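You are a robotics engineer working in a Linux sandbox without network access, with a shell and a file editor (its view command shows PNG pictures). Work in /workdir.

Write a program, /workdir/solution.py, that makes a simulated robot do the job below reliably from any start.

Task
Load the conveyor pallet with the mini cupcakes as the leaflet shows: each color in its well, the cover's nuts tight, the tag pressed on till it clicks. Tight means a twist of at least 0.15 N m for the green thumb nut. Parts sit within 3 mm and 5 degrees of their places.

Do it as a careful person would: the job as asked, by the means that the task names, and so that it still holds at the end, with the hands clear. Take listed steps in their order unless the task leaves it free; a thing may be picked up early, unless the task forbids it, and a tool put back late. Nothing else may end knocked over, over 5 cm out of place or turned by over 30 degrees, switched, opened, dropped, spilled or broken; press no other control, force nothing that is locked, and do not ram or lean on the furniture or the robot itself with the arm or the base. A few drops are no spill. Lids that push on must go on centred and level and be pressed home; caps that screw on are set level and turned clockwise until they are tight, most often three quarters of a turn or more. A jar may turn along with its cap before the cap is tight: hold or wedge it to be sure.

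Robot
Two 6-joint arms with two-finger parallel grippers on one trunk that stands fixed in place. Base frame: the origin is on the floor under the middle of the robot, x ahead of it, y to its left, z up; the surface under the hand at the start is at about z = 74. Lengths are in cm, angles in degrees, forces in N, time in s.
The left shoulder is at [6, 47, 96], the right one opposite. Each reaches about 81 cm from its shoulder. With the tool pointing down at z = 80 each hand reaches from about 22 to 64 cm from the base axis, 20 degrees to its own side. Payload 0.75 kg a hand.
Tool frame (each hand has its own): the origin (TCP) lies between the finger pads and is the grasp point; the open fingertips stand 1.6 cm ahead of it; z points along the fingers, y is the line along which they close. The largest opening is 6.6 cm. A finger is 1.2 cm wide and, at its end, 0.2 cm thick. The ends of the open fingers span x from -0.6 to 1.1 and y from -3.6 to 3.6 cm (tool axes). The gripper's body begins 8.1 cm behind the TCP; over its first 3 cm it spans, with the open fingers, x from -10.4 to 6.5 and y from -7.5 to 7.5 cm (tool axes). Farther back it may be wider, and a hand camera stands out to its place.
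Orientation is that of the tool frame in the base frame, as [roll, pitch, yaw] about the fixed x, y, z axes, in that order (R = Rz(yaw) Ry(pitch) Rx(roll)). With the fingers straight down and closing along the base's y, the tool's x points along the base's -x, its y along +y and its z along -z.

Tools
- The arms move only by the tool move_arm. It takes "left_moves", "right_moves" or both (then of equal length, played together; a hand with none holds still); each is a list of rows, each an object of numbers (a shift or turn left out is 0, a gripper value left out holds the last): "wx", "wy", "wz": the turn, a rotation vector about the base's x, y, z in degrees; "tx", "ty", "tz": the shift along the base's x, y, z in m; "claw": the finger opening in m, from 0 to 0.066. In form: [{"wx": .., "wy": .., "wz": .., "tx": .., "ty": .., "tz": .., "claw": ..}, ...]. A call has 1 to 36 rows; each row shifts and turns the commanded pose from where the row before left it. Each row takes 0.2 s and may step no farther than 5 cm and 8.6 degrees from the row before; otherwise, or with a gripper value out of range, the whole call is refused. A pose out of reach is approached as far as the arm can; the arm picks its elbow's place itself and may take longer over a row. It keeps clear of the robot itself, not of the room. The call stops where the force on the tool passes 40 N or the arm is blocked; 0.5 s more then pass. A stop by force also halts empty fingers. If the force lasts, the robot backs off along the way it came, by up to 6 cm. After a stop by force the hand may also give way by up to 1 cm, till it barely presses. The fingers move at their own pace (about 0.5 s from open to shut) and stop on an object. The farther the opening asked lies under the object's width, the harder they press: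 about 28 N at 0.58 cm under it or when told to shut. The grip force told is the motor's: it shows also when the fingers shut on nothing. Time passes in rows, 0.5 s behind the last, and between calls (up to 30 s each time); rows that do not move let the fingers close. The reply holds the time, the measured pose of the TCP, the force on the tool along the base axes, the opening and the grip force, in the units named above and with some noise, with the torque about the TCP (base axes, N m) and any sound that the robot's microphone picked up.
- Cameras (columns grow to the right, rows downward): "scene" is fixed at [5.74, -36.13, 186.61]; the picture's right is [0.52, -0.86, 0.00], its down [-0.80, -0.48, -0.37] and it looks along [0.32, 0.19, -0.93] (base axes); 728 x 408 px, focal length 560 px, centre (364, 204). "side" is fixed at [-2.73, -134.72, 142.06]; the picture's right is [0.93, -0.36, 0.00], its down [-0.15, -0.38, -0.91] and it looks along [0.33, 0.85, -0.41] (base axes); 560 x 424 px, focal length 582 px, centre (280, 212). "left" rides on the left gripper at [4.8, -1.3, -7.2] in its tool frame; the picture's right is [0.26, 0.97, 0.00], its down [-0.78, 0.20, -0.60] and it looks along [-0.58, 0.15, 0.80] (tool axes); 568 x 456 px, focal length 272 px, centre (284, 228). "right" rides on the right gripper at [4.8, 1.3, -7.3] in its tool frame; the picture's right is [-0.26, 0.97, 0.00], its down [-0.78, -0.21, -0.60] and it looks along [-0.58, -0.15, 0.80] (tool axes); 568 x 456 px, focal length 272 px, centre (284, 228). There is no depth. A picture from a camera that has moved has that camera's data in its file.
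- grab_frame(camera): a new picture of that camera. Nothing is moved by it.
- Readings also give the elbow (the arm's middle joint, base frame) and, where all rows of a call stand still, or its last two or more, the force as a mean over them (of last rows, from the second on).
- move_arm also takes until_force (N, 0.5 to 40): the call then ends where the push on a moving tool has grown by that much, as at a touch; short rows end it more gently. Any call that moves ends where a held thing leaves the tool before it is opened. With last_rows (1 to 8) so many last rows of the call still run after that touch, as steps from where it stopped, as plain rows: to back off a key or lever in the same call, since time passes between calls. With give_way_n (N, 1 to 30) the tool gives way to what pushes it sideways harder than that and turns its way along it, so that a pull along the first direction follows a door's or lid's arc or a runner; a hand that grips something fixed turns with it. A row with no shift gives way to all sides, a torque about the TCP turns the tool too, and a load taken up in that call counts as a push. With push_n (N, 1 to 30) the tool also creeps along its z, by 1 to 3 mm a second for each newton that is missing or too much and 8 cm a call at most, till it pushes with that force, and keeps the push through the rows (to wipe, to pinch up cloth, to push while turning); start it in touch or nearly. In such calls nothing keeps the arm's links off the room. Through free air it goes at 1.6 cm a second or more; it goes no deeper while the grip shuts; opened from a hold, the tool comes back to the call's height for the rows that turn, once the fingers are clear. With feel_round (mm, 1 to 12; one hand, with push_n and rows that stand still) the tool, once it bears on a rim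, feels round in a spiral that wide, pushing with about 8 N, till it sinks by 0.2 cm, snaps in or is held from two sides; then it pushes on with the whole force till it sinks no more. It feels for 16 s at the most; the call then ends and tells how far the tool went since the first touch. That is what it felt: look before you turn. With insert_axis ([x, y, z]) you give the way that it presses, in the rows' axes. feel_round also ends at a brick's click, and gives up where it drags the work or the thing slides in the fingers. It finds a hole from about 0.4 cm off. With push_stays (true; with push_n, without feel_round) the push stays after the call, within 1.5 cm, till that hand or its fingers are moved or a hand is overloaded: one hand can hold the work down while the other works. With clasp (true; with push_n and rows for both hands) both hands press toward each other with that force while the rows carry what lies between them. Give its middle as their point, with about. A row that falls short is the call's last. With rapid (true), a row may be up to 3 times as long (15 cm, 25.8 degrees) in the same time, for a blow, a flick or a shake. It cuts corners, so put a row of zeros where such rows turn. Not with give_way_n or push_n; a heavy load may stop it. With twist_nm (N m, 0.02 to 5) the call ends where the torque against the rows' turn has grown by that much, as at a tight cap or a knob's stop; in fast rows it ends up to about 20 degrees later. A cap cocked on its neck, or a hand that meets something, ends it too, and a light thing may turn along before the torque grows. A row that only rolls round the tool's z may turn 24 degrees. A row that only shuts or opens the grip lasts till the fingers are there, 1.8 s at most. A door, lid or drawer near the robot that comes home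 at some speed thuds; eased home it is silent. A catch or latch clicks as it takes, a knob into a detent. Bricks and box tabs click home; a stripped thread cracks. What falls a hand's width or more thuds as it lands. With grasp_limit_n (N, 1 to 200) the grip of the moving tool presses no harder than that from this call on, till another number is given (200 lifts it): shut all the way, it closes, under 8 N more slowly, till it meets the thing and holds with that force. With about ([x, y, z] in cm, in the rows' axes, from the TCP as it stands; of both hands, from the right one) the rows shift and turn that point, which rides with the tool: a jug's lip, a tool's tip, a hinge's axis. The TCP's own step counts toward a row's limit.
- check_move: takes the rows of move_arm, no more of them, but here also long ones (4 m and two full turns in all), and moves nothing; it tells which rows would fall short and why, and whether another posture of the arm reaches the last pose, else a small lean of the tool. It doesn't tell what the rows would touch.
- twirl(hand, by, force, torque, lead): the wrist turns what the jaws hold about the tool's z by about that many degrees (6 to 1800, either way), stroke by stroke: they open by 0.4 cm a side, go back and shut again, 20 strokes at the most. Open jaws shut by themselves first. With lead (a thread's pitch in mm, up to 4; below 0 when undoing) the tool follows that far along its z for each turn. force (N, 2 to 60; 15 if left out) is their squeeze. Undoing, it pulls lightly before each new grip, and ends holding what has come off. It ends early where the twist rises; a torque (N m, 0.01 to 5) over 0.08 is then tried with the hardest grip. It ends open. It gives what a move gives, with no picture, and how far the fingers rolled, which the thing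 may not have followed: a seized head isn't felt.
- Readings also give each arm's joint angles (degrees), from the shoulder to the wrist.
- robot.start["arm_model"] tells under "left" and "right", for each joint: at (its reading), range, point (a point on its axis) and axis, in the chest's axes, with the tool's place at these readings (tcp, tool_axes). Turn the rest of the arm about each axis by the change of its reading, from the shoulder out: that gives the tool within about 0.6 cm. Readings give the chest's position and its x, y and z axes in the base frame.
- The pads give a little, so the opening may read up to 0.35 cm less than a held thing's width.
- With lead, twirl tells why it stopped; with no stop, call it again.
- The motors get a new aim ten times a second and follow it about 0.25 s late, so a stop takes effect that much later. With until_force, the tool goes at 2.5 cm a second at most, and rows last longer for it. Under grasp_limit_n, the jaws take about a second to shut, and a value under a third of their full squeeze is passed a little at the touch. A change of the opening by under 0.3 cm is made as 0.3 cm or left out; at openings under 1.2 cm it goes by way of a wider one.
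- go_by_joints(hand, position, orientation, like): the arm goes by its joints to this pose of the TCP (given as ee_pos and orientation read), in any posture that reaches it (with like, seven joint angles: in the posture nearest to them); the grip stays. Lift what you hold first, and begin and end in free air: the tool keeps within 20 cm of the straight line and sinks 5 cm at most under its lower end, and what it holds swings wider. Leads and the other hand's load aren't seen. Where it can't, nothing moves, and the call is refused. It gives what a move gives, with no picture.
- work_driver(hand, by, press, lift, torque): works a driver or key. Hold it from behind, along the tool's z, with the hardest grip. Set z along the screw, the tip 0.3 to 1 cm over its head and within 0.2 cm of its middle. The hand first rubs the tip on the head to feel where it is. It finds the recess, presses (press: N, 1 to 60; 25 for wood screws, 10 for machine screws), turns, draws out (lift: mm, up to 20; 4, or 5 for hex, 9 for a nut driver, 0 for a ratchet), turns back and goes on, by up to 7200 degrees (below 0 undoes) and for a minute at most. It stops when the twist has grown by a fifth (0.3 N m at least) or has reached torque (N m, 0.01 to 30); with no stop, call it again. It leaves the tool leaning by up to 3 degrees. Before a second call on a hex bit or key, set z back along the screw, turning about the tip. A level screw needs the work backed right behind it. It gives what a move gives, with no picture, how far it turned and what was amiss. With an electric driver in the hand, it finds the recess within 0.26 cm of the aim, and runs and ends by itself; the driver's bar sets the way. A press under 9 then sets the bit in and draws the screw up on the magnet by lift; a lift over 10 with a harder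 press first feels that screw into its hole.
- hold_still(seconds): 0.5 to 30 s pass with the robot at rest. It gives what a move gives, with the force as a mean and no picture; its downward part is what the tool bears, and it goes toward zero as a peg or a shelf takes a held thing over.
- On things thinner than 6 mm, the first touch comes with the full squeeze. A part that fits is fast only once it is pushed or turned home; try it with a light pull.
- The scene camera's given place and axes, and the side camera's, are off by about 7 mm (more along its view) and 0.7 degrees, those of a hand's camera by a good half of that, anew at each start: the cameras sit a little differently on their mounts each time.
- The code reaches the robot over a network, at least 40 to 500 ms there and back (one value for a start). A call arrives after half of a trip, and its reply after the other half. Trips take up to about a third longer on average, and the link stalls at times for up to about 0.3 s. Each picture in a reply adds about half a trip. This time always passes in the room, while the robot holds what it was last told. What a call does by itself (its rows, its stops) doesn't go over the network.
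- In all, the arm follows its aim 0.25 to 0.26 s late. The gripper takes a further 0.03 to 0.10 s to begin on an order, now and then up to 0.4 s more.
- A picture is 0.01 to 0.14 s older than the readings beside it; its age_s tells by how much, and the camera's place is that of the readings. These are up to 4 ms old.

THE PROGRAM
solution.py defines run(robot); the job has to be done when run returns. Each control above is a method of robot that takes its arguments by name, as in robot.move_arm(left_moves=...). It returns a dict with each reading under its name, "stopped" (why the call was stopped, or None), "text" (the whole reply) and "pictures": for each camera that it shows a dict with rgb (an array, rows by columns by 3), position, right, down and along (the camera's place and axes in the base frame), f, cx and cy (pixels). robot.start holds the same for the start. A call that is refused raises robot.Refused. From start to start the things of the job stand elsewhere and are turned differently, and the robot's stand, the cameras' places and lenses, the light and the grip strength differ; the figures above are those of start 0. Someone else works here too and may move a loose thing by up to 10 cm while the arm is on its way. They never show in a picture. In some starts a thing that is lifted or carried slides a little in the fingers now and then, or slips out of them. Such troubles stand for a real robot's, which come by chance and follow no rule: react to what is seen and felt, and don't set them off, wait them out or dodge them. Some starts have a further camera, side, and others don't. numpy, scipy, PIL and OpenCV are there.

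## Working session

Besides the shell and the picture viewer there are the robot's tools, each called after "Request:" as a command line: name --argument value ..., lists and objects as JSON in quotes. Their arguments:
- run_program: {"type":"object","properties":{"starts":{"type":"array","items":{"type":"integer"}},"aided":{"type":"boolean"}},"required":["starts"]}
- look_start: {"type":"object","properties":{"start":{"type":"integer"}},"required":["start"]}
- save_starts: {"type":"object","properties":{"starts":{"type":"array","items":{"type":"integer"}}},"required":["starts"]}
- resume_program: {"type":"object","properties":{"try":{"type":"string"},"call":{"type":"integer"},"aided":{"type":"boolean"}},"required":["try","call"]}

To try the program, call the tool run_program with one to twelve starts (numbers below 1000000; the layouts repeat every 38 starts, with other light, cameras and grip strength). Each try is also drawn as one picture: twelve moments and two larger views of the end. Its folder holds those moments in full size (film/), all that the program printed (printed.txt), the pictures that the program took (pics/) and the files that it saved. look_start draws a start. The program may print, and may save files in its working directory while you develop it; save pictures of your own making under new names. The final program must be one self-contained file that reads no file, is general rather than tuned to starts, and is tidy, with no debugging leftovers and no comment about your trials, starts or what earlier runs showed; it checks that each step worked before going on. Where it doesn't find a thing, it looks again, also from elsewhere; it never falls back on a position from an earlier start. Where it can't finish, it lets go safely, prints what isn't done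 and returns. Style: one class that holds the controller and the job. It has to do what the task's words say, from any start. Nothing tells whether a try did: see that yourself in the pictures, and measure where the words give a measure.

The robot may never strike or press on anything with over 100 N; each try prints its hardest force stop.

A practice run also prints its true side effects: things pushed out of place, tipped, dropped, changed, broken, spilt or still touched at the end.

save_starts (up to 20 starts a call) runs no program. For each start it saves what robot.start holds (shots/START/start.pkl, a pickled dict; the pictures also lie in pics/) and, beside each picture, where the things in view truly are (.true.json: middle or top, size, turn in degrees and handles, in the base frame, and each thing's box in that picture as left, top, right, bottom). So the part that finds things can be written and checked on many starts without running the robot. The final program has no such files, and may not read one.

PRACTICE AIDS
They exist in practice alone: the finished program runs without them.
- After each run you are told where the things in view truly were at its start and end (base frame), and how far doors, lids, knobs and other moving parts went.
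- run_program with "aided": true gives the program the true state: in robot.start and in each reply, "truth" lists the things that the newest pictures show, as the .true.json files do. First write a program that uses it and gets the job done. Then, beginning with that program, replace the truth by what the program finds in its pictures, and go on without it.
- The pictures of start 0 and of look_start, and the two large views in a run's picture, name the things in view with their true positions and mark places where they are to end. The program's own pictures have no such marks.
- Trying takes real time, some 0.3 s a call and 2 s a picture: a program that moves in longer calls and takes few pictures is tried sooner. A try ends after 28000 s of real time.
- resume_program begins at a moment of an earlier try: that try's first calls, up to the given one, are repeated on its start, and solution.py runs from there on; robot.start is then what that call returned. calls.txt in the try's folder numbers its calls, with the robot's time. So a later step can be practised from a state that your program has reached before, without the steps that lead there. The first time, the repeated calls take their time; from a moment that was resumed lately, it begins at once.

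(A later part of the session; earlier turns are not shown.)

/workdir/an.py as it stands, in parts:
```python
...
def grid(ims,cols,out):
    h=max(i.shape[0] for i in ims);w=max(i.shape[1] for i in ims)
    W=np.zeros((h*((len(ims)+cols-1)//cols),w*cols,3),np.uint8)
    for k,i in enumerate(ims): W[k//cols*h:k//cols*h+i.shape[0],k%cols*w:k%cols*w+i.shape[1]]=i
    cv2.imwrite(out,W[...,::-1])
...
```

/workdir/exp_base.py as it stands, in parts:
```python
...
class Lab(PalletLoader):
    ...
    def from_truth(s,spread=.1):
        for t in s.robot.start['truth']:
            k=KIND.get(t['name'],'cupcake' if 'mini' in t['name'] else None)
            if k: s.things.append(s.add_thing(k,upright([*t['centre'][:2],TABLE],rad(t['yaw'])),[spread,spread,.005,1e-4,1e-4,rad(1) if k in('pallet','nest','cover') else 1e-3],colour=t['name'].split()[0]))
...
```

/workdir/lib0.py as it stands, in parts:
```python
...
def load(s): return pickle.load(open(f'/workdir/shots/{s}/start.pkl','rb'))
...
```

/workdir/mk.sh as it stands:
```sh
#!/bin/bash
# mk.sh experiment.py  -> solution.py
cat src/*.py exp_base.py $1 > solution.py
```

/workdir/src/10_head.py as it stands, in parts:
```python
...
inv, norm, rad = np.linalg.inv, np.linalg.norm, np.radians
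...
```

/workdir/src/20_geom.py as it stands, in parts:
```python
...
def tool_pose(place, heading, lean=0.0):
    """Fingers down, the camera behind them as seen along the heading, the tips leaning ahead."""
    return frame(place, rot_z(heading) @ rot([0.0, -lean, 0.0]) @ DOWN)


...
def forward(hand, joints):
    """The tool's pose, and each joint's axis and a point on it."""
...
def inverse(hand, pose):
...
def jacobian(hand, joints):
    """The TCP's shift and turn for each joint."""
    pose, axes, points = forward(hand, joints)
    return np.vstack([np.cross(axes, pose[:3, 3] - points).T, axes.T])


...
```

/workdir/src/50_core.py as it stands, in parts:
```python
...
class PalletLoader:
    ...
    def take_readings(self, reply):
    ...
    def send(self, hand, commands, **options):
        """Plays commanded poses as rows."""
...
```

```bash
cd /workdir; cut -c1-230 runs/008_start0/log.txt | head -120
```

```text
t4  move left [ 24.  45. 100.] err [-0.04  0.18 -0.95] [1.05 0.19 0.03] c [-0.51  0.62  0.43  0.94 -0.99 -0.64] w [0.24 0.76 0.77 0.19 0.12 0.22] F [-2.0, -1.0, -1.5] 
t8  move right [ 24. -45. 100.] err [-0.1  -0.05 -0.95] [-0.51  0.44 -0.05] c [ 0.35  0.66  0.39 -0.43 -0.82  0.44] w [0.26 0.75 0.77 0.25 0.14 0.25] F [-2.3, -0.8, -0.3] 
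   see scene pallet ok  part 1.00 len 472 surprise 0.4 rms 0.11 bias 0.13
   see scene nest ok  part 0.84 len 650 surprise 0.2 rms 0.27 bias 0.68
t12 cal move right [ 34.96 -29.06  98.95] err [-0.08 -0.18  0.37] [-0.27 -0.45 -0.27] c [ 0.46  0.23  0.36 -1.1  -0.51  1.07] w [0.31 0.52 0.79 0.19 0.05 0.19] F [5.3, 3.2, 1.4] 
   see right pallet ok  part 1.00 len 640 surprise 3.7 rms 0.16 bias 0.12
t14 cal move right [ 34.96 -29.06  98.95] err [ 0.   -0.05 -0.05] [ 0.    0.08 -0.4 ] c [ 0.44  0.25  0.4  -1.15 -0.52  1.29] w [0.31 0.51 0.78 0.24 0.05 0.4 ] F [0.3, 0.8, 0.6] 
t15 cal move right [ 34.96 -29.06  98.95] err [0.24 0.21 0.46] [ 0.53 -0.56  0.06] c [ 0.44  0.2   0.07 -1.04 -0.52  1.21] w [0.31 0.47 0.47 0.2  0.05 0.38] F [1.2, -0.8, -2.2] 
t17 cal move right [ 34.96 -29.06  98.95] err [ 0.   -0.01 -0.08] [-0.1  0.1  0.1] c [ 0.44  0.26  0.09 -1.03 -0.52  1.14] w [0.31 0.44 0.46 0.21 0.05 0.42] F [0.6, -0.3, -0.7] 
t19 cal move right [ 34.96 -29.06  98.95] err [ 0.12  0.04 -0.  ] [ 0.13 -0.16 -0.31] c [ 0.44  0.33  0.05 -1.03 -0.52  1.34] w [0.31 0.47 0.44 0.21 0.05 0.37] F [-3.6, -2.8, -0.6] 
t20 cal move right [ 34.96 -29.06  98.95] err [-0.09  0.01  0.02] [0.08 0.12 0.15] c [ 0.44  0.26  0.08 -0.89 -0.44  1.2 ] w [0.31 0.46 0.43 0.16 0.05 0.31] F [0.0, 0.0, 0.2] 
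   see right pallet ok  part 1.00 len 667 surprise 0.3 rms 0.15 bias 0.08
t23 cal move right [ 41.46 -25.64  92.76] err [0.19 0.03 0.2 ] [ 0.08 -0.19  0.2 ] c [ 0.36  0.3  -0.32 -0.87 -0.31  0.9 ] w [0.34 0.46 0.47 0.16 0.11 0.34] F [-4.4, -2.6, -1.4] 
   see right pallet ok  part 1.00 len 740 surprise 0.4 rms 0.16 bias -0.05
t24 cal move right [ 41.46 -25.64  92.76] err [-0.11 -0.04 -0.02] [0.16 0.03 0.17] c [ 0.33  0.15 -0.08 -0.72 -0.43  0.69] w [0.35 0.45 0.45 0.18 0.08 0.36] F [-0.6, -1.0, -1.3] 
t26 cal move right [ 41.46 -25.64  92.76] err [-0.03 -0.01  0.1 ] [-0.18 -0.28 -0.31] c [ 0.45  0.05 -0.03 -1.02 -0.45  1.15] w [0.34 0.54 0.49 0.15 0.1  0.31] F [-0.3, 0.6, -0.3] 
t28 cal move right [ 41.46 -25.64  92.76] err [ 0.02 -0.12  0.09] [0.13 0.33 0.15] c [ 0.28  0.03 -0.13 -0.79 -0.2   0.79] w [0.18 0.54 0.46 0.05 0.05 0.05] F [4.0, 2.8, 0.3] 
t29 cal move right [ 41.46 -25.64  92.76] err [-0.05 -0.09 -0.06] [-0.22  0.06  0.14] c [ 0.27  0.02 -0.07 -0.87 -0.17  0.75] w [0.18 0.54 0.43 0.05 0.07 0.08] F [0.4, 0.5, 0.0] 
t30 cal move right [ 41.46 -25.64  92.76] err [0.17 0.02 0.12] [ 0.07 -0.36 -0.25] c [ 0.27  0.02 -0.18 -0.98 -0.25  0.92] w [0.18 0.54 0.38 0.1  0.05 0.05] F [-1.2, -0.2, -1.7] 
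   see right pallet ok  part 1.00 len 727 surprise 0.2 rms 0.15 bias -0.02
t35 cal move right [ 44.06 -23.34  89.12] err [0.08 0.16 0.03] [ 0.28 -1.36  0.36] c [ 0.57 -0.48  0.58 -1.47 -1.71  1.1 ] w [0.21 0.5  0.31 0.14 0.05 0.05] F [-5.6, -3.6, -0.9] 
   see right pallet ok  part 1.00 len 920 surprise 2.4 rms 0.20 bias -0.11
t37 cal move right [ 44.06 -23.34  89.12] err [-0.13 -0.08  0.2 ] [-0.17 -0.02 -0.48] c [ 0.62 -0.67  0.67 -1.59 -1.58  1.41] w [0.21 0.68 0.4  0.15 0.05 0.35] F [3.8, 2.5, -2.4] 
t38 cal move right [ 44.06 -23.34  89.12] err [-0.04 -0.01 -0.04] [-0.2   0.08  0.21] c [ 0.67 -0.64  0.66 -1.68 -1.51  1.37] w [0.22 0.67 0.4  0.16 0.09 0.34] F [5.1, 2.2, 0.7] 
t40 cal move right [ 44.06 -23.34  89.12] err [0.15 0.02 0.05] [ 0.26 -0.34 -0.16] c [ 0.61 -0.67  0.66 -1.65 -1.71  1.39] w [0.21 0.65 0.4  0.16 0.05 0.32] F [-1.7, 0.3, -0.8] 
t42 cal move right [ 44.06 -23.34  89.12] err [-0.11  0.    0.04] [-0.2   0.09  0.14] c [ 0.67 -0.71  0.66 -1.72 -1.6   1.41] w [0.15 0.67 0.4  0.09 0.05 0.33] F [4.0, 3.7, 0.0] 
t43 cal move right [ 44.06 -23.34  89.12] err [-0.08  0.01  0.03] [-0.18  0.05  0.14] c [ 0.73 -0.74  0.68 -1.79 -1.5   1.44] w [0.18 0.67 0.4  0.13 0.09 0.34] F [1.8, 1.8, -0.4] 
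   see right pallet ok  part 1.00 len 947 surprise 0.2 rms 0.21 bias -0.08
t50 cal move right [ 44.77 -24.87  89.05] err [ 0.09  0.   -0.02] [1.88 2.18 0.01] c [-0.42 -0.07 -0.36  1.   -0.27 -0.9 ] w [0.29 0.61 0.31 0.05 0.05 0.13] F [1.1, 0.4, 0.5] 
   see right pallet ok  part 1.00 len 568 surprise 0.8 rms 0.14 bias 0.00
t52 cal move right [ 44.77 -24.87  89.05] err [0.01 0.02 0.03] [ 0.28 -0.04  0.17] c [-0.49 -0.12 -0.31  1.13 -0.36 -1.07] w [0.29 0.56 0.25 0.18 0.05 0.3 ] F [-0.9, -1.2, -1.9] 
t54 cal move right [ 44.77 -24.87  89.05] err [-0.06 -0.1   0.01] [-0.29  0.03 -0.32] c [-0.46 -0.17 -0.25  0.99 -0.29 -0.81] w [0.29 0.59 0.29 0.13 0.05 0.22] F [3.8, 1.5, -0.5] 
t55 cal move right [ 44.77 -24.87  89.05] err [-0.04  0.01 -0.02] [ 0.09  0.03 -0.11] c [-0.47 -0.19 -0.18  1.04 -0.34 -0.78] w [0.29 0.59 0.31 0.1  0.05 0.24] F [0.5, 0.2, -1.7] 
   see right pallet ok  part 1.00 len 568 surprise 0.5 rms 0.11 bias 0.00
t60 cal move right [ 35.52 -29.26  89.86] err [-0.26  0.15 -0.71] [-1.09  0.62  0.28] c [ 0.39  0.83 -0.08 -2.81 -0.52  3.16] w [0.21 0.5  0.32 0.05 0.07 0.05] F [2.0, -0.7, 0.8] 
   see right pallet ok  part 1.00 len 812 surprise 2.6 rms 0.20 bias 0.06
t62 cal move right [ 35.52 -29.26  89.86] err [ 0.14 -0.14  0.14] [-0.29 -0.39 -0.52] c [ 0.44  0.73 -0.12 -4.52 -0.49  4.95] w [0.25 0.41 0.35 1.72 0.09 1.8 ] F [-3.5, 0.2, -0.8] 
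t63 cal move right [ 35.52 -29.26  89.86] err [0.06 0.06 0.07] [-0.03 -0.34  0.45] c [ 0.41  0.73 -0.13 -4.12 -0.69  4.15] w [0.25 0.41 0.36 1.65 0.06 1.67] F [0.1, 1.7, -2.1] 
t65 cal move right [ 35.52 -29.26  89.86] err [ 0.06 -0.08  0.02] [-0.25 -0.14 -0.16] c [ 0.43  0.73 -0.13 -5.11 -0.65  5.11] w [0.24 0.41 0.36 1.19 0.05 1.22] F [-0.6, 1.4, -1.4] 
t66 cal move right [ 35.52 -29.26  89.86] err [-0.11  0.03 -0.06] [0.1  0.4  0.13] c [ 0.39  0.73 -0.14 -4.   -0.46  4.02] w [0.23 0.41 0.36 0.83 0.11 0.87] F [-1.1, 0.6, 0.4] 
t68 cal move right [ 35.52 -29.26  89.86] err [-0.03  0.08  0.01] [0.22 0.04 0.1 ] c [ 0.4   0.73 -0.14 -3.42 -0.51  3.48] w [0.23 0.41 0.36 1.12 0.1  1.14] F [1.5, -1.5, 1.5] 
   see right pallet ok  part 1.00 len 803 surprise 0.8 rms 0.21 bias 0.06
t71 cal move right [ 42.99 -26.66  86.83] err [0.23 0.56 0.61] [ 1.37 -1.1   0.1 ] c [ 0.59  0.18 -0.2  -1.99 -1.14  2.5 ] w [0.21 0.36 0.36 0.98 0.05 1.23] F [-5.4, -2.3, 0.0] 
   see right pallet ok  part 1.00 len 663 surprise 0.5 rms 0.10 bias -0.16
t73 cal move right [ 42.99 -26.66  86.83] err [-0.04 -0.02  0.33] [ 0.1  -0.24  0.3 ] c [ 0.57 -0.09 -0.14 -1.98 -1.01  2.28] w [0.19 0.61 0.36 1.   0.05 1.25] F [4.4, 0.3, -2.1] 
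t74 cal move right [ 42.99 -26.66  86.83] err [ 0.01 -0.03  0.03] [-0.08 -0.17 -0.01] c [ 0.58 -0.15 -0.1  -2.07 -1.08  2.35] w [0.18 0.63 0.4  0.97 0.05 1.24] F [1.7, 0.1, -0.8] 
t76 cal move right [ 42.99 -26.66  86.83] err [-0.11  0.13  0.01] [0.23 0.01 0.71] c [ 0.58 -0.16 -0.06 -1.71 -1.02  1.79] w [0.18 0.64 0.41 0.78 0.05 0.71] F [3.7, 1.4, -2.1] 
t77 cal move right [ 42.99 -26.66  86.83] err [-0.03 -0.07 -0.05] [-0.21  0.13 -0.14] c [ 0.59 -0.15 -0.05 -1.92 -0.97  2.03] w [0.19 0.64 0.41 0.71 0.07 0.6 ] F [3.9, 0.7, -0.8] 
t79 cal move right [ 42.99 -26.66  86.83] err [0.01 0.15 0.04] [ 0.49 -0.09  0.1 ] c [ 0.59 -0.15 -0.05 -1.43 -1.09  1.62] w [0.19 0.64 0.41 0.53 0.05 0.43] F [-1.4, -0.4, -0.9] 
   see right pallet ok  part 1.00 len 642 surprise 0.2 rms 0.12 bias -0.17
t83 cal move right [ 41.39 -24.52  86.78] err [-0.02 -0.3  -0.14] [-0.08  1.47 -0.37] c [-0.06  0.13 -0.53  0.5  -0.1  -0.34] w [0.13 0.66 0.46 0.36 0.14 0.26] F [0.3, 0.3, -0.8] 
   see right pallet ok  part 1.00 len 447 surprise 1.5 rms 0.16 bias 0.05
t85 cal move right [ 41.39 -24.52  86.78] err [ 0.11 -0.15 -0.01] [-0.31  0.1  -0.14] c [-0.15  0.23 -0.7   0.44  0.16 -0.38] w [0.22 0.67 0.48 0.3  0.17 0.29] F [-0.9, -0.5, 0.1] 
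t86 cal move right [ 41.39 -24.52  86.78] err [ 0.03 -0.01 -0.04] [-0.02 -0.11 -0.03] c [-0.15  0.27 -0.67  0.32  0.07 -0.26] w [0.22 0.67 0.47 0.37 0.16 0.25] F [-1.1, 0.4, -1.4] 
t88 cal move right [ 41.39 -24.52  86.78] err [0.07 0.1  0.05] [ 0.25 -0.07 -0.15] c [-0.15  0.29 -0.75  0.4   0.04 -0.2 ] w [0.22 0.68 0.39 0.35 0.19 0.28] F [-2.4, -1.2, -0.7] 
t89 cal move right [ 41.39 -24.52  86.78] err [-0.07 -0.08 -0.05] [-0.11  0.02  0.05] c [-0.15  0.25 -0.64  0.33  0.   -0.18] w [0.22 0.67 0.33 0.32 0.2  0.29] F [-0.6, -0.6, -1.4] 
t91 cal move right [ 41.39 -24.52  86.78] err [-0.15 -0.12 -0.13] [-0.32  0.37  0.13] c [-0.15  0.27 -0.56  0.41  0.15 -0.36] w [0.22 0.66 0.37 0.29 0.18 0.26] F [3.6, 2.9, -0.5] 
   see right pallet ok  part 1.00 len 454 surprise 0.2 rms 0.14 bias 0.14
t94 cal move right [ 47.29 -22.58  86.59] err [0.07 0.01 0.17] [-0.61 -0.64 -0.04] c [ 0.15  0.08 -0.64 -0.28  0.1   0.17] w [0.19 0.64 0.38 0.35 0.17 0.21] F [-5.6, -2.7, -1.0] 
   see right pallet ok  part 1.00 len 656 surprise 0.7 rms 0.17 bias -0.04
t96 cal move right [ 47.29 -22.58  86.59] err [-0.21 -0.06  0.04] [-0.36  0.23 -0.09] c [ 0.21 -0.01 -0.45 -0.38  0.24  0.31] w [0.25 0.73 0.36 0.36 0.05 0.35] F [5.0, 2.7, -0.6] 
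t98 cal move right [ 47.29 -22.58  86.59] err [ 0.05 -0.04  0.16] [-0.01 -0.15 -0.05] c [ 0.19 -0.1  -0.46 -0.43  0.27  0.33] w [0.25 0.76 0.35 0.37 0.07 0.35] F [1.8, 1.0, -0.4] 
t99 cal move right [ 47.29 -22.58  86.59] err [-0.    0.01  0.13] [-0.03 -0.13  0.05] c [ 0.22 -0.18 -0.46 -0.48  0.3   0.34] w [0.23 0.77 0.35 0.37 0.08 0.36] F [5.3, 4.9, -0.5] 
t101 cal move right [ 47.29 -22.58  86.59] err [-0.04 -0.02 -0.11] [-0.09  0.2   0.15] c [ 0.22 -0.09 -0.46 -0.48  0.35  0.25] w [0.23 0.76 0.35 0.37 0.09 0.34] F [6.7, 4.3, -1.0] 
t102 cal move right [ 47.29 -22.58  86.59] err [ 0.06  0.06 -0.1 ] [ 0.09 -0.11  0.06] c [ 0.22 -0.02 -0.46 -0.48  0.22  0.23] w [0.23 0.8  0.35 0.37 0.07 0.36] F [1.9, 1.3, 0.3] 
   see right pallet ok  part 1.00 len 641 surprise 0.7 rms 0.13 bias 0.02
state [[ 0.02 -0.01 -0.02 -0.01  0.   -0.07]
 [-1.34  0.82 -0.48  2.37  2.17 -0.84]
 [ 0.   -0.07 -0.02 -0.04 -0.12  0.  ]
 [ 0.    0.    0.    0.    0.04  0.  ]] [-0.01 -0.01 -0.49  0.    0.   -0.  ]
t104 creep move right [ 47.24 -22.63  89.67] err [-0.03 -0.06  0.17] [-0.03 -0.02  0.02] c [ 0.22 -0.18 -0.43 -0.48  0.35  0.23] w [0.23 0.83 0.34 0.37 0.08 0.36] F [7.2, 4.0, -0.7] 
t106 creep move right [ 47.24 -22.63  86.67] err [0.08 0.03 0.04] [ 0.12 -0.26 -0.19] c [ 0.22 -0.22 -0.42 -0.47  0.2   0.39] w [0.23 0.82 0.34 0.37 0.14 0.34] F [1.4, 0.4, -0.3] 
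creep [0.   0.   0.01]
creep [-0.    0.01  0.01]
creep [-0.01  0.01  0.03]
t115 steps move right [ 47.25 -22.65  86.67] err [ 0.05 -0.03  0.04] [-0.03  0.05  0.  ] c [ 0.18 -0.18 -0.53 -0.47  0.3   0.35] w [0.24 0.82 0.41 0.37 0.2  0.34] F [6.5, 4.6, -1.2] 
t117 steps move right [ 47.25 -22.65  86.67] err [ 0.04 -0.03  0.04] [-0.03  0.06  0.  ] c [ 0.15 -0.15 -0.63 -0.47  0.4   0.32] w [0.24 0.83 0.44 0.37 0.23 0.35] F [6.1, 4.4, -0.1] 
t118 steps move right [ 47.25 -22.65  86.67] err [0.16 0.03 0.03] [ 0.17 -0.29 -0.01] c [ 0.11 -0.12 -0.74 -0.47  0.29  0.29] w [0.25 0.83 0.45 0.37 0.21 0.35] F [-2.3, -1.1, -0.8] 
t120 steps move right [ 47.25 -22.65  86.67] err [0.05 0.05 0.02] [ 0.06 -0.11  0.09] c [ 0.12 -0.1  -0.82 -0.47  0.27  0.25] w [0.25 0.83 0.46 0.37 0.22 0.35] F [-4.4, -2.3, -1.4] 
t121 steps move right [ 47.25 -22.65  86.67] err [-0.06 -0.02  0.02] [-0.13  0.22  0.04] c [ 0.13 -0.07 -0.88 -0.47  0.45  0.24] w [0.25 0.84 0.47 0.37 0.18 0.36] F [-0.1, 0.3, -1.7] 
t123 steps move right [ 47.25 -22.65  86.67] err [ 0.02  0.05 -0.08] [ 0.09 -0.2  -0.11] c [ 0.13 -0.08 -0.78 -0.47  0.24  0.33] w [0.25 0.84 0.46 0.37 0.1  0.35] F [-2.0, -0.3, -0.9] 
t124 steps move right [ 47.22 -22.6   86.75] err [-0.11  0.02  0.06] [-0.   -0.   -0.01] c [ 0.19 -0.21 -0.61 -0.47  0.21  0.38] w [0.26 0.82 0.44 0.37 0.09 0.38] F [4.7, 3.4, -0.5] 
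t126 steps move right [ 47.22 -22.6   86.75] err [ 0.09  0.07 -0.1 ] [-0.04  0.09  0.01] c [ 0.19  0.   -0.88 -0.47  0.32  0.37] w [0.26 0.68 0.29 0.37 0.05 0.38] F [-4.7, -3.4, -1.0] 
t127 steps move right [ 47.22 -22.6   86.75] err [ 0.06  0.05 -0.1 ] [ 0.05 -0.05  0.01] c [ 0.19  0.1  -0.95 -0.47  0.26  0.37] w [0.26 0.73 0.32 0.37 0.05 0.38] F [-6.9, -5.1, -0.7] 
t129 steps move right [ 47.22 -22.6   86.75] err [ 0.02  0.03 -0.08] [0.01 0.02 0.01] c [ 0.19  0.16 -0.98 -0.47  0.23  0.37] w [0.26 0.74 0.32 0.37 0.06 0.38] F [-5.7, -4.4, -0.9] 
t130 steps move right [ 47.22 -22.6   86.75] err [-0.02  0.01 -0.02] [0.02 0.01 0.01] c [ 0.19  0.16 -0.94 -0.47  0.2   0.37] w [0.26 0.74 0.32 0.37 0.07 0.38] F [-6.4, -4.3, -0.2] 
t132 steps move right [ 47.24 -22.6   86.88] err [-0.3  -0.18 -0.16] [-0.34  0.66 -0.02] c [ 0.19  0.12 -0.62 -0.47  0.36  0.37] w [0.26 0.76 0.28 0.37 0.13 0.38] F [6.3, 3.3, 0.3] 
t133 steps move right [ 47.24 -22.6   86.88] err [ 0.1  -0.05  0.07] [-0.17 -0.28  0.13] c [ 0.19  0.11 -0.68 -0.64  0.35  0.37] w [0.26 0.76 0.25 0.23 0.12 0.38] F [0.9, -0.2, -0.5] 
t135 steps move right [ 47.24 -22.6   86.88] err [0.02 0.09 0.05] [ 0.2  -0.04 -0.03] c [ 0.19  0.11 -0.74 -0.57  0.35  0.37] w [0.26 0.76 0.27 0.17 0.12 0.38] F [1.4, 1.1, -0.8] 
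t136 steps move right [ 47.24 -22.6   86.88] err [0.07 0.02 0.02] [-0.04 -0.21  0.1 ] c [ 0.19  0.11 -0.79 -0.64  0.29  0.37] w [0.26 0.76 0.28 0.12 0.14 0.38] F [-4.4, -3.0, -1.2] 
t138 steps move right [ 47.24 -22.6   86.88] err [-0.08 -0.1  -0.09] [-0.22  0.09  0.04] c [ 0.2   0.11 -0.62 -0.72  0.26  0.37] w [0.26 0.76 0.26 0.16 0.15 0.38] F [1.5, 1.0, 0.2] 
t139 steps move right [ 47.24 -22.6   86.88] err [-0.19  0.02 -0.01] [ 0.04  0.5  -0.06] c [ 0.2   0.1  -0.57 -0.55  0.46  0.37] w [0.26 0.76 0.28 0.12 0.12 0.38] F [6.1, 3.0, 1.3] 
t141 steps move right [ 47.23 -22.62  86.89] err [0.07 0.06 0.2 ] [ 0.17 -0.24 -0.05] c [ 0.2  -0.   -0.66 -0.55  0.47  0.42] w [0.26 0.77 0.26 0.12 0.12 0.38] F [0.2, 0.1, -1.0] 
t142 steps move right [ 47.23 -22.62  86.89] err [0.04 0.05 0.04] [ 0.14 -0.09  0.19] c [ 0.2  -0.02 -0.69 -0.52  0.47  0.29] w [0.26 0.77 0.28 0.13 0.12 0.37] F [1.8, 0.8, -1.6] 
t144 steps move right [ 47.23 -22.62  86.89] err [-0.   -0.07 -0.09] [-0.18 -0.15 -0.04] c [ 0.2  -0.05 -0.54 -0.65  0.29  0.36] w [0.26 0.78 0.25 0.11 0.14 0.32] F [1.8, 1.5, -0.4] 
t145 steps move right [ 47.23 -22.62  86.89] err [-0.11  0.07 -0.01] [0.16 0.31 0.2 ] c [ 0.2  -0.03 -0.55 -0.51  0.4   0.22] w [0.26 0.77 0.24 0.05 0.13 0.26] F [6.2, 3.7, 0.6] 
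t147 steps move right [ 47.23 -22.62  86.89] err [ 0.09  0.05 -0.01] [ 0.12 -0.3  -0.09] c [ 0.2  -0.03 -0.55 -0.52  0.23  0.28] w [0.26 0.77 0.24 0.05 0.05 0.23] F [1.9, 1.5, -0.6] 
t148 steps move right [ 47.23 -22.62  86.89] err [-0.02  0.02  0.  ] [-0.07  0.05 -0.06] c [ 0.2  -0.03 -0.55 -0.53  0.29  0.34] w [0.26 0.77 0.24 0.05 0.05 0.26] F [2.8, 2.2, 0.1] 
t150 steps move right [ 47.26 -22.84  86.89] err [0.07 0.02 0.11] [ 0.14 -0.26  0.09] c [ 0.2  -0.15 -0.53 -0.55  0.2   0.29] w [0.26 0.79 0.25 0.06 0.07 0.27] F [-0.1, 0.2, -1.5] 
t151 steps move right [ 47.26 -22.84  86.89] err [0.07 0.   0.01] [-0.01 -0.12  0.01] c [ 0.2  -0.13 -0.59 -0.6   0.18  0.3 ] w [0.26 0.79 0.24 0.06 0.07 0.27] F [-1.3, -0.5, -1.7] 
t153 steps move right [ 47.26 -22.84  86.89] err [ 0.03 -0.01  0.02] [-0.06 -0.05  0.01] c [ 0.2  -0.12 -0.64 -0.64  0.22  0.3 ] w [0.26 0.79 0.26 0.07 0.07 0.27] F [0.4, -0.2, -0.5] 
t154 steps move right [ 47.22 -22.83  86.66] err [-0.02 -0.02  0.03] [ 0.03 -0.05 -0.  ] c [ 0.2  -0.18 -0.56 -0.64  0.16  0.3 ] w [0.26 0.78 0.29 0.07 0.07 0.27] F [-0.6, -0.2, -0.5] 
t156 steps move right [ 47.24 -22.81  85.64] err [0.12 0.06 0.05] [ 0.12 -0.19 -0.03] c [ 0.2  -0.14 -0.71 -0.64  0.13  0.3 ] w [0.26 0.78 0.27 0.07 0.08 0.27] F [-1.7, -1.3, -0.4] 
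t158 steps move right [ 47.24 -22.81  85.64] err [-0.01  0.02 -0.09] [ 0.06  0.02 -0.04] c [ 0.2  -0.1  -0.67 -0.64  0.03  0.3 ] w [0.26 0.79 0.25 0.07 0.09 0.27] F [-1.0, -1.4, -1.4] 
t159 steps move right [ 47.24 -22.81  85.64] err [0.08 0.05 0.15] [ 0.15 -0.14 -0.04] c [ 0.2  -0.15 -0.77 -0.6   0.08  0.3 ] w [0.26 0.78 0.21 0.08 0.08 0.27] F [-3.4, -2.7, -1.1] 
t161 steps move right [ 47.24 -22.81  85.64] err [-0.1  -0.03 -0.01] [-0.1   0.29 -0.03] c [ 0.2  -0.14 -0.77 -0.56  0.22  0.3 ] w [0.26 0.77 0.21 0.09 0.18 0.27] F [-0.3, 0.9, -1.1] 
t162 steps move right [ 47.24 -22.81  85.64] err [ 0.04  0.03 -0.02] [ 0.11 -0.08 -0.05] c [ 0.2  -0.12 -0.77 -0.52  0.15  0.3 ] w [0.26 0.78 0.21 0.09 0.16 0.27] F [-0.2, -0.2, -0.8] 
t164 steps move right [ 47.24 -22.81  85.64] err [-0.04 -0.02 -0.01] [-0.04  0.18 -0.04] c [ 0.2  -0.1  -0.77 -0.49  0.24  0.3 ] w [0.26 0.78 0.21 0.09 0.12 0.27] F [2.6, 1.6, -1.2] 
t166 steps move right [ 47.28 -22.79  86.65] err [-0.15 -0.07  0.04] [-0.12  0.28  0.03] c [ 0.2  -0.18 -0.63 -0.49  0.38  0.3 ] w [0.26 0.81 0.19 0.09 0.16 0.27] F [5.5, 3.7, -0.6] 
t167 steps move right [ 47.28 -22.79  86.65] err [ 0.03 -0.06 -0.17] [-0.21 -0.07 -0.28] c [ 0.2  -0.09 -0.58 -0.62  0.27  0.58] w [0.26 0.8  0.22 0.08 0.14 0.24] F [-0.9, 0.1, -0.8] 
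t169 steps move right [ 47.28 -22.79  86.65] err [0.05 0.12 0.03] [ 0.25 -0.08  0.15] c [ 0.2  -0.07 -0.67 -0.53  0.22  0.49] w [0.26 0.81 0.19 0.05 0.16 0.18] F [-2.3, -2.2, -2.3] 
t170 steps move right [ 47.28 -22.79  86.65] err [ 0.02 -0.03  0.04] [-0.14 -0.04  0.08] c [ 0.21 -0.07 -0.72 -0.62  0.29  0.49] w [0.27 0.81 0.21 0.05 0.15 0.18] F [4.7, 3.0, -0.1] 
t172 steps move right [ 47.28 -22.79  86.65] err [ 0.03 -0.02  0.01] [-0.13 -0.07  0.08] c [ 0.21 -0.07 -0.76 -0.7   0.32  0.49] w [0.27 0.81 0.22 0.08 0.16 0.18] F [2.7, 1.6, -1.0] 
t173 steps move right [ 47.75 -22.27  86.64] err [0.09 0.1  0.06] [ 0.19 -0.23 -0.12] c [ 0.23 -0.06 -0.89 -0.65  0.23  0.57] w [0.27 0.81 0.24 0.1  0.15 0.2 ] F [0.0, -0.1, -0.5] 
t175 steps move right [ 47.75 -22.27  86.64] err [-0.09 -0.01 -0.05] [-0.08  0.26  0.09] c [ 0.23 -0.06 -0.87 -0.61  0.32  0.52] w [0.27 0.81 0.24 0.1  0.1  0.19] F [0.2, 0.3, -0.8] 
t176 steps move right [ 47.75 -22.27  86.64] err [ 0.08  0.08 -0.09] [ 0.22 -0.25  0.07] c [ 0.23 -0.02 -0.84 -0.58  0.08  0.47] w [0.27 0.81 0.25 0.1  0.05 0.21] F [-4.2, -2.2, -1.3] 
t178 steps move right [ 47.75 -22.27  86.64] err [-0.03  0.02 -0.06] [0.02 0.09 0.08] c [ 0.23  0.01 -0.82 -0.55  0.07  0.42] w [0.27 0.82 0.25 0.11 0.06 0.23] F [-4.5, -2.9, -1.7] 
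t179 steps move right [ 47.75 -22.27  86.64] err [-0.05 -0.12  0.03] [-0.32  0.09  0.21] c [ 0.23 -0.01 -0.79 -0.71  0.2   0.36] w [0.27 0.81 0.26 0.09 0.05 0.23] F [-4.0, -2.9, -1.1] 
t181 steps move right [ 47.75 -22.27  86.64] err [-0.1   0.07  0.  ] [0.18 0.2  0.04] c [ 0.23 -0.04 -0.73 -0.57  0.22  0.3 ] w [0.27 0.83 0.27 0.05 0.06 0.24] F [-0.3, -0.4, -0.8] 
t186 steps move right [ 24. -45. 100.] err [-0.2   0.08 -1.07] [-0.03  1.45 -0.12] c [ 0.38  0.85  0.61 -0.43 -0.66  0.58] w [0.25 0.75 0.39 0.05 0.05 0.22] F [-1.6, -2.1, 1.0] 
```

```bash
cd /workdir && cat > e2.py <<'E'

def run(robot):
    s=Lab(robot); s.from_truth(); D=[]
    try:
        h='right'; a=s.arms[h]
        print(robot.start['arm_model'][h]['tcp'],robot.start[h+'_ee_pos'])
        G=tool_pose([44,-20,92],rad(35),rad(10))
        r=s.take_readings(robot.go_by_joints(hand=h,position=G[:3,3].tolist(),orientation=Rotation.from_matrix(G[:3,:3]).as_euler('xyz',degrees=True).tolist()))
        print(r['text'][:300]); a.command=G; q0=inverse(h,G)
        def rec(tag,qc,r):
            F=r.get(h+'_mean force',r[h+'_ft_force'])
            D.append((tag,qc-q0,a.joints-q0,jacobian(h,a.joints).T@np.r_[np.array(F)/100,r[h+'_moment']],r['clock']))
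        rec('0',q0,r)
        for d in np.r_[np.arange(0,2.01,.1),np.arange(2,-2.01,-.1),np.arange(-2,2.01,.1)]:
            qc=q0+rad(d); rec('ramp',qc,s.send(h,[forward(h,qc)[0]]))
        for d in [0,2,0,1,-1,1.2,-1.2,1.5,-1.5,3,0]:
            qc=q0+rad(d); rec('jump',qc,s.send(h,[forward(h,qc)[0]]))
    finally: pickle.dump(D,open('d.pkl','wb'))
E
./mk.sh e2.py; cat > plot.py <<'E'
import numpy as np, cv2
def plot(series,w=560,h=400,title='',lines=True):
    im=np.full((h,w,3),255,np.uint8); X=np.concatenate([np.asarray(s[0],float) for s in series]);Y=np.concatenate([np.asarray(s[1],float) for s in series])
    x0,x1,y0,y1=X.min(),X.max()+1e-9,Y.min(),Y.max()+1e-9
    f=lambda x,y:(int(45+(x-x0)/(x1-x0)*(w-55)),int(h-22-(y-y0)/(y1-y0)*(h-40)))
    for lo,hi,ax in((x0,x1,0),(y0,y1,1)):
        st=10**np.floor(np.log10((hi-lo)/4)); st*=1 if (hi-lo)/st<9 else 2 if (hi-lo)/st<18 else 5
        for t in np.arange(np.ceil(lo/st)*st,hi,st):
            p,q=(f(t,y0),f(t,y1)) if ax==0 else (f(x0,t),f(x1,t)); cv2.line(im,p,q,(220,220,220)); cv2.putText(im,'%.3g'%round(t,6),(p[0]-10,h-6) if ax==0 else (2,p[1]+4),0,.38,(0,0,0))
    for s,c in zip(series,[(200,0,0),(0,0,220),(0,150,0),(200,120,0),(150,0,150),(0,150,150)]*4):
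        P=[f(x,y) for x,y in zip(*s)]
        if lines: cv2.polylines(im,[np.array(P)],False,c)
        for p in P: cv2.circle(im,p,2,c,-1)
    cv2.putText(im,title,(50,12),0,.45,(0,0,0)); return im
E
```

```text
(no output)
```

Request:
run_program --starts '[0,5]' --aided true

```text
start 0: the program ran to its end; ended at 107 s after 115 calls; force stops 0; side effects: none; picture: runs/009_start0/film.png
truly, at the start (base frame, cm): conveyor pallet middle [46.6, -13.2, 75.9], turned -92.0 degrees; nest plate middle [54.9, -48.5, 75.8], turned -1.0 degrees; pink mini cupcake middle [26.2, -24.6, 76.7], turned 78.0 degrees; white mini cupcake middle [30.4, 8.5, 76.7], turned -110.0 degrees; brown mini cupcake middle [31.6, -7.5, 76.7], turned 3.0 degrees; white mini cupcake middle [26.0, -15.6, 76.7], turned -24.0 degrees; brown mini cupcake middle [24.4, -7.2, 76.7], turned 57.0 degrees; pink mini cupcake middle [39.6, -34.6, 76.7], turned 11.0 degrees; clear cover middle [51.0, 21.6, 77.9], turned -180.0 degrees; green thumb nut middle [50.6, 10.1, 74.8], turned -112.0 degrees; green thumb nut middle [60.9, 7.7, 74.8], turned 64.0 degrees; orange tag middle [48.7, -33.9, 74.9], turned 44.0 degrees; cupcake pallet leaflet middle [71.0, -16.9, 87.3], turned -89.0 degrees
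truly, at the end (base frame, cm): conveyor pallet middle [46.6, -13.2, 75.9], turned -92.0 degrees; nest plate middle [54.9, -48.5, 75.8], turned -1.0 degrees; pink mini cupcake middle [26.2, -24.6, 76.7], turned 78.0 degrees; white mini cupcake middle [30.4, 8.5, 76.7], turned -110.0 degrees; brown mini cupcake middle [31.6, -7.5, 76.7], turned 3.0 degrees; white mini cupcake middle [26.0, -15.6, 76.7], turned -24.0 degrees; brown mini cupcake middle [24.4, -7.2, 76.7], turned 57.0 degrees; pink mini cupcake middle [39.6, -34.6, 76.7], turned 11.0 degrees; clear cover middle [51.0, 21.6, 77.9], turned -180.0 degrees; green thumb nut middle [50.6, 10.1, 74.8], turned -112.0 degrees; green thumb nut middle [60.9, 7.7, 74.8], turned 64.0 degrees; orange tag middle [48.7, -33.9, 74.9], turned 44.0 degrees; cupcake pallet leaflet middle [71.0, -16.9, 87.3], turned -89.0 degrees
[44.5, -28.96, 1.9] [44.51, -28.99, 97.9]
clock: 1.2
left_ee_pos: [33.17, 12.2, 100.82]
left_orientation: [179.1, -0.8, 179.8]
left_ft_force: [3.9, -3.4, 1.9]
left_moment: [0.11, 0.04, 0.01]
left_grip_width: 6.59
left_grasp_force: 0.1
left_joint angles: [52.0, 17.4, 0.0, 76.6, 0.1, 87.2, 51.7]
left_elbow: [15.0, 35.51, 122.9]
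right_ee_pos:

start 5: the program ran to its end; ended at 116 s after 115 calls; force stops 0; side effects: none; picture: runs/009_start5/film.png
truly, at the start (base frame, cm): conveyor pallet middle [50.0, -16.7, 75.9], turned -93.0 degrees; nest plate middle [48.2, -55.1, 75.8], turned 151.0 degrees; pink mini cupcake middle [33.7, -26.5, 76.7], turned -73.0 degrees; white mini cupcake middle [55.0, 6.1, 76.7], turned 94.0 degrees; brown mini cupcake middle [36.9, -11.1, 76.7], turned 7.0 degrees; white mini cupcake middle [34.4, 6.7, 76.7], turned 71.0 degrees; brown mini cupcake middle [24.3, 1.3, 76.7], turned 167.0 degrees; pink mini cupcake middle [25.2, -30.1, 76.7], turned 69.0 degrees; clear cover middle [38.7, 28.3, 77.9], turned 89.0 degrees; green thumb nut middle [30.8, -6.2, 74.8], turned 79.0 degrees; green thumb nut middle [43.0, 7.6, 74.8], turned -93.0 degrees; orange tag middle [48.5, -36.8, 74.9], turned -92.0 degrees
truly, at the end (base frame, cm): conveyor pallet middle [50.0, -16.7, 75.9], turned -93.0 degrees; nest plate middle [48.2, -55.1, 75.8], turned 151.0 degrees; pink mini cupcake middle [33.7, -26.5, 76.7], turned -73.0 degrees; white mini cupcake middle [55.0, 6.1, 76.7], turned 94.0 degrees; brown mini cupcake middle [36.9, -11.1, 76.7], turned 7.0 degrees; white mini cupcake middle [34.4, 6.7, 76.7], turned 71.0 degrees; brown mini cupcake middle [24.3, 1.3, 76.7], turned 167.0 degrees; pink mini cupcake middle [25.2, -30.1, 76.7], turned 69.0 degrees; clear cover middle [38.7, 28.3, 77.9], turned 89.0 degrees; green thumb nut middle [30.8, -6.2, 74.8], turned 79.0 degrees; green thumb nut middle [43.0, 7.6, 74.8], turned -93.0 degrees; orange tag middle [48.5, -36.8, 74.9], turned -92.0 degrees; cupcake pallet leaflet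 middle [74.7, -14.7, 87.3], turned -88.0 degrees
[30.12, -18.47, 11.18] [30.1, -18.48, 107.18]
clock: 1.6
left_ee_pos: [34.4, 7.84, 102.05]
left_orientation: [178.8, -0.9, 179.7]
left_ft_force: [-2.4, 3.1, -1.2]
left_moment: [0.01, -0.06, 0.05]
left_grip_width: 6.6
left_grasp_force: 0.0
left_joint angles: [54.0, 27.1, 0.0, 59.0, 0.1, 95.4, 53.7]
left_elbow: [17.1, 31.59, 119.98]
right_ee_pos:
```

```bash
cd /workdir && cat > b1.py <<'E'
from an import *
from plot import plot
np.set_printoptions(suppress=True,precision=2,linewidth=200)
Ds=[pickle.load(open(f'runs/009_start{s}/d.pkl','rb')) for s in (0,5)]
ims=[]
for j in range(6):
    ims.append(plot([([np.degrees(d[1][j]) for d in D if d[0]!='jump'],[np.degrees(d[1][j]-d[2][j]) for d in D if d[0]!='jump']) for D in Ds],title=f'lag vs cmd j{j+1}'))
for j in range(6):
    ims.append(plot([([np.degrees(d[1][j]-d[2][j]) for d in D],[d[3][j] for d in D]) for D in Ds],title=f'tau vs lag j{j+1}',lines=False,h=300))
grid(ims,3,'v/a.png')
for D in Ds:
    for d in D:
        if d[0]!='ramp': print(d[0],np.degrees(d[1][0]).round(1),np.degrees(d[1]-d[2]))
E
python3 b1.py
```

```text
0 0.0 [ 0.23 -0.42  0.   -0.11 -0.32 -0.42]
jump 0.0 [-0.17 -1.67 -1.06 -0.2  -0.3  -0.35]
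jump 2.0 [ 0.13 -0.41  0.06  0.19 -0.04  0.34]
jump 0.0 [ 0.06 -1.66 -0.94 -0.1  -0.26 -0.16]
jump 1.0 [ 0.23 -0.62  0.02  0.23 -0.1   0.54]
jump -1.0 [-0.12 -1.86 -0.71 -0.04 -0.66 -0.29]
jump 1.2 [ 0.22 -0.21 -0.26  0.13  0.14  0.67]
jump -1.2 [ 0.07 -2.   -0.66 -0.27 -0.47 -0.04]
jump 1.5 [ 0.12 -0.48  0.11  0.02  0.13  0.36]
jump -1.5 [-0.12 -2.09 -0.43 -0.19 -0.67 -0.15]
jump 3.0 [ 0.13 -0.49  0.09  0.22  0.14  0.46]
jump 0.0 [-0.18 -1.99 -0.66 -0.3  -0.58 -0.23]
0 0.0 [-0.12 -0.49  0.16 -0.09 -0.48 -0.25]
jump 0.0 [-0.04 -1.83 -1.25 -0.19 -0.16 -0.34]
jump 2.0 [ 0.04 -0.22 -0.45  0.12  0.36  0.32]
jump 0.0 [-0.11 -1.68 -1.43 -0.22  0.01 -0.26]
jump 1.0 [ 0.1  -0.69 -0.31  0.29  0.12  0.26]
jump -1.0 [-0.09 -1.61 -1.25 -0.31 -0.27 -0.16]
jump 1.2 [ 0.04 -0.63  0.18  0.21  0.26  0.15]
jump -1.2 [-0.25 -2.17 -0.41 -0.11 -0.65 -0.39]
jump 1.5 [ 0.12 -0.63  0.25  0.17  0.02  0.33]
jump -1.5 [-0.17 -2.05 -0.63 -0.16 -0.56 -0.43]
jump 3.0 [ 0.19 -0.4   0.07  0.17  0.24  0.55]
jump 0.0 [-0.08 -2.07 -0.64 -0.41 -0.46 -0.25]
```

View /workdir/v/a.png

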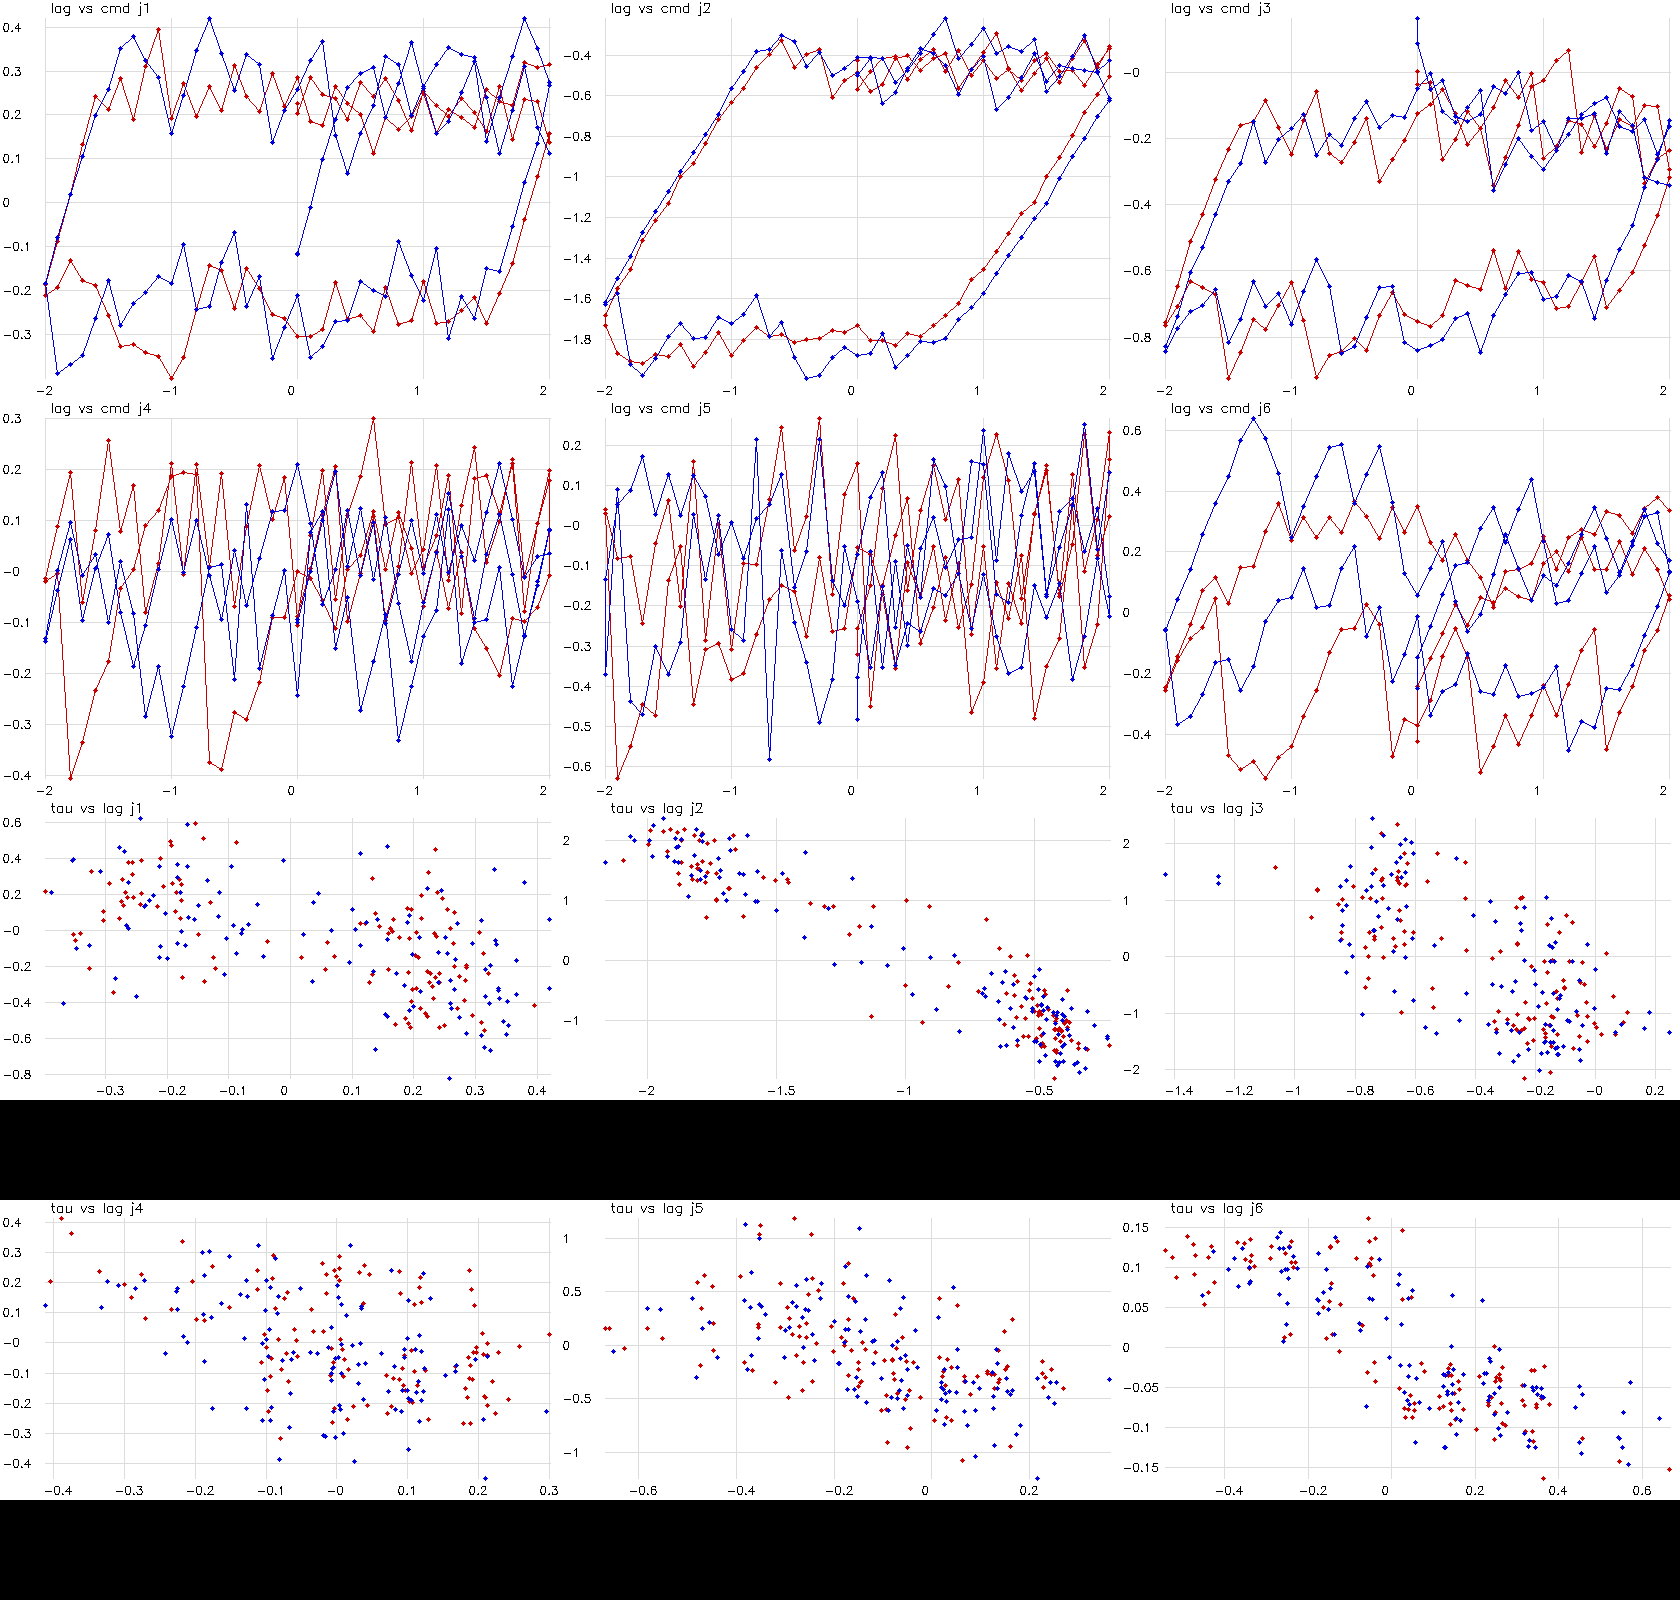

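```bash
cd /workdir && cat > e2.py <<'E'

def run(robot):
    s=Lab(robot); D=[]
    try:
        h='right'; a=s.arms[h]
        G=tool_pose([44,-20,92],rad(35),rad(10))
        r=s.take_readings(robot.go_by_joints(hand=h,position=G[:3,3].tolist(),orientation=Rotation.from_matrix(G[:3,:3]).as_euler('xyz',degrees=True).tolist()))
        a.command=G; q0=inverse(h,G)
        def rec(tag,qc,r):
            F=r.get(h+'_mean force',r[h+'_ft_force'])
            D.append((tag,qc-q0,a.joints-q0,jacobian(h,a.joints).T@np.r_[np.array(F)/100,r[h+'_moment']],r['clock']))
        for k in range(12): rec('still',q0,s.send(h,[G]))
        for j in (5,4,3,0):
            for d in np.r_[np.arange(0,1.01,.05),np.arange(1,-.01,-.05)]:
                qc=q0+rad(d)*np.eye(6)[j]; rec('j%d'%j,qc,s.send(h,[forward(h,qc)[0]]))
        for k in range(12): rec('still',q0,s.take_readings(robot.hold_still(seconds=.5)))
    finally: pickle.dump(D,open('d.pkl','wb'))
E
./mk.sh e2.py
```

```text
(no output)
```

Request:
run_program --starts '[0]'

```text
start 0: the program ran to its end; ended at 180 s after 193 calls; force stops 0; side effects: none; picture: runs/010_start0/film.png
truly, at the start (base frame, cm): conveyor pallet middle [46.6, -13.2, 75.9], turned -92.0 degrees; nest plate middle [54.9, -48.5, 75.8], turned -1.0 degrees; pink mini cupcake middle [26.2, -24.6, 76.7], turned 78.0 degrees; white mini cupcake middle [30.4, 8.5, 76.7], turned -110.0 degrees; brown mini cupcake middle [31.6, -7.5, 76.7], turned 3.0 degrees; white mini cupcake middle [26.0, -15.6, 76.7], turned -24.0 degrees; brown mini cupcake middle [24.4, -7.2, 76.7], turned 57.0 degrees; pink mini cupcake middle [39.6, -34.6, 76.7], turned 11.0 degrees; clear cover middle [51.0, 21.6, 77.9], turned -180.0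 degrees; green thumb nut middle [50.6, 10.1, 74.8], turned -112.0 degrees; green thumb nut middle [60.9, 7.7, 74.8], turned 64.0 degrees; orange tag middle [48.7, -33.9, 74.9], turned 44.0 degrees; cupcake pallet leaflet middle [71.0, -16.9, 87.3], turned -89.0 degrees
truly, at the end (base frame, cm): conveyor pallet middle [46.6, -13.2, 75.9], turned -92.0 degrees; nest plate middle [54.9, -48.5, 75.8], turned -1.0 degrees; pink mini cupcake middle [26.2, -24.6, 76.7], turned 78.0 degrees; white mini cupcake middle [30.4, 8.5, 76.7], turned -110.0 degrees; brown mini cupcake middle [31.6, -7.5, 76.7], turned 3.0 degrees; white mini cupcake middle [26.0, -15.6, 76.7], turned -24.0 degrees; brown mini cupcake middle [24.4, -7.2, 76.7], turned 57.0 degrees; pink mini cupcake middle [39.6, -34.6, 76.7], turned 11.0 degrees; clear cover middle [51.0, 21.6, 77.9], turned -180.0 degrees; green thumb nut middle [50.6, 10.1, 74.8], turned -112.0 degrees; green thumb nut middle [60.9, 7.7, 74.8], turned 64.0 degrees; orange tag middle [48.7, -33.9, 74.9], turned 44.0 degrees; cupcake pallet leaflet middle [71.0, -16.9, 87.3], turned -89.0 degrees
```

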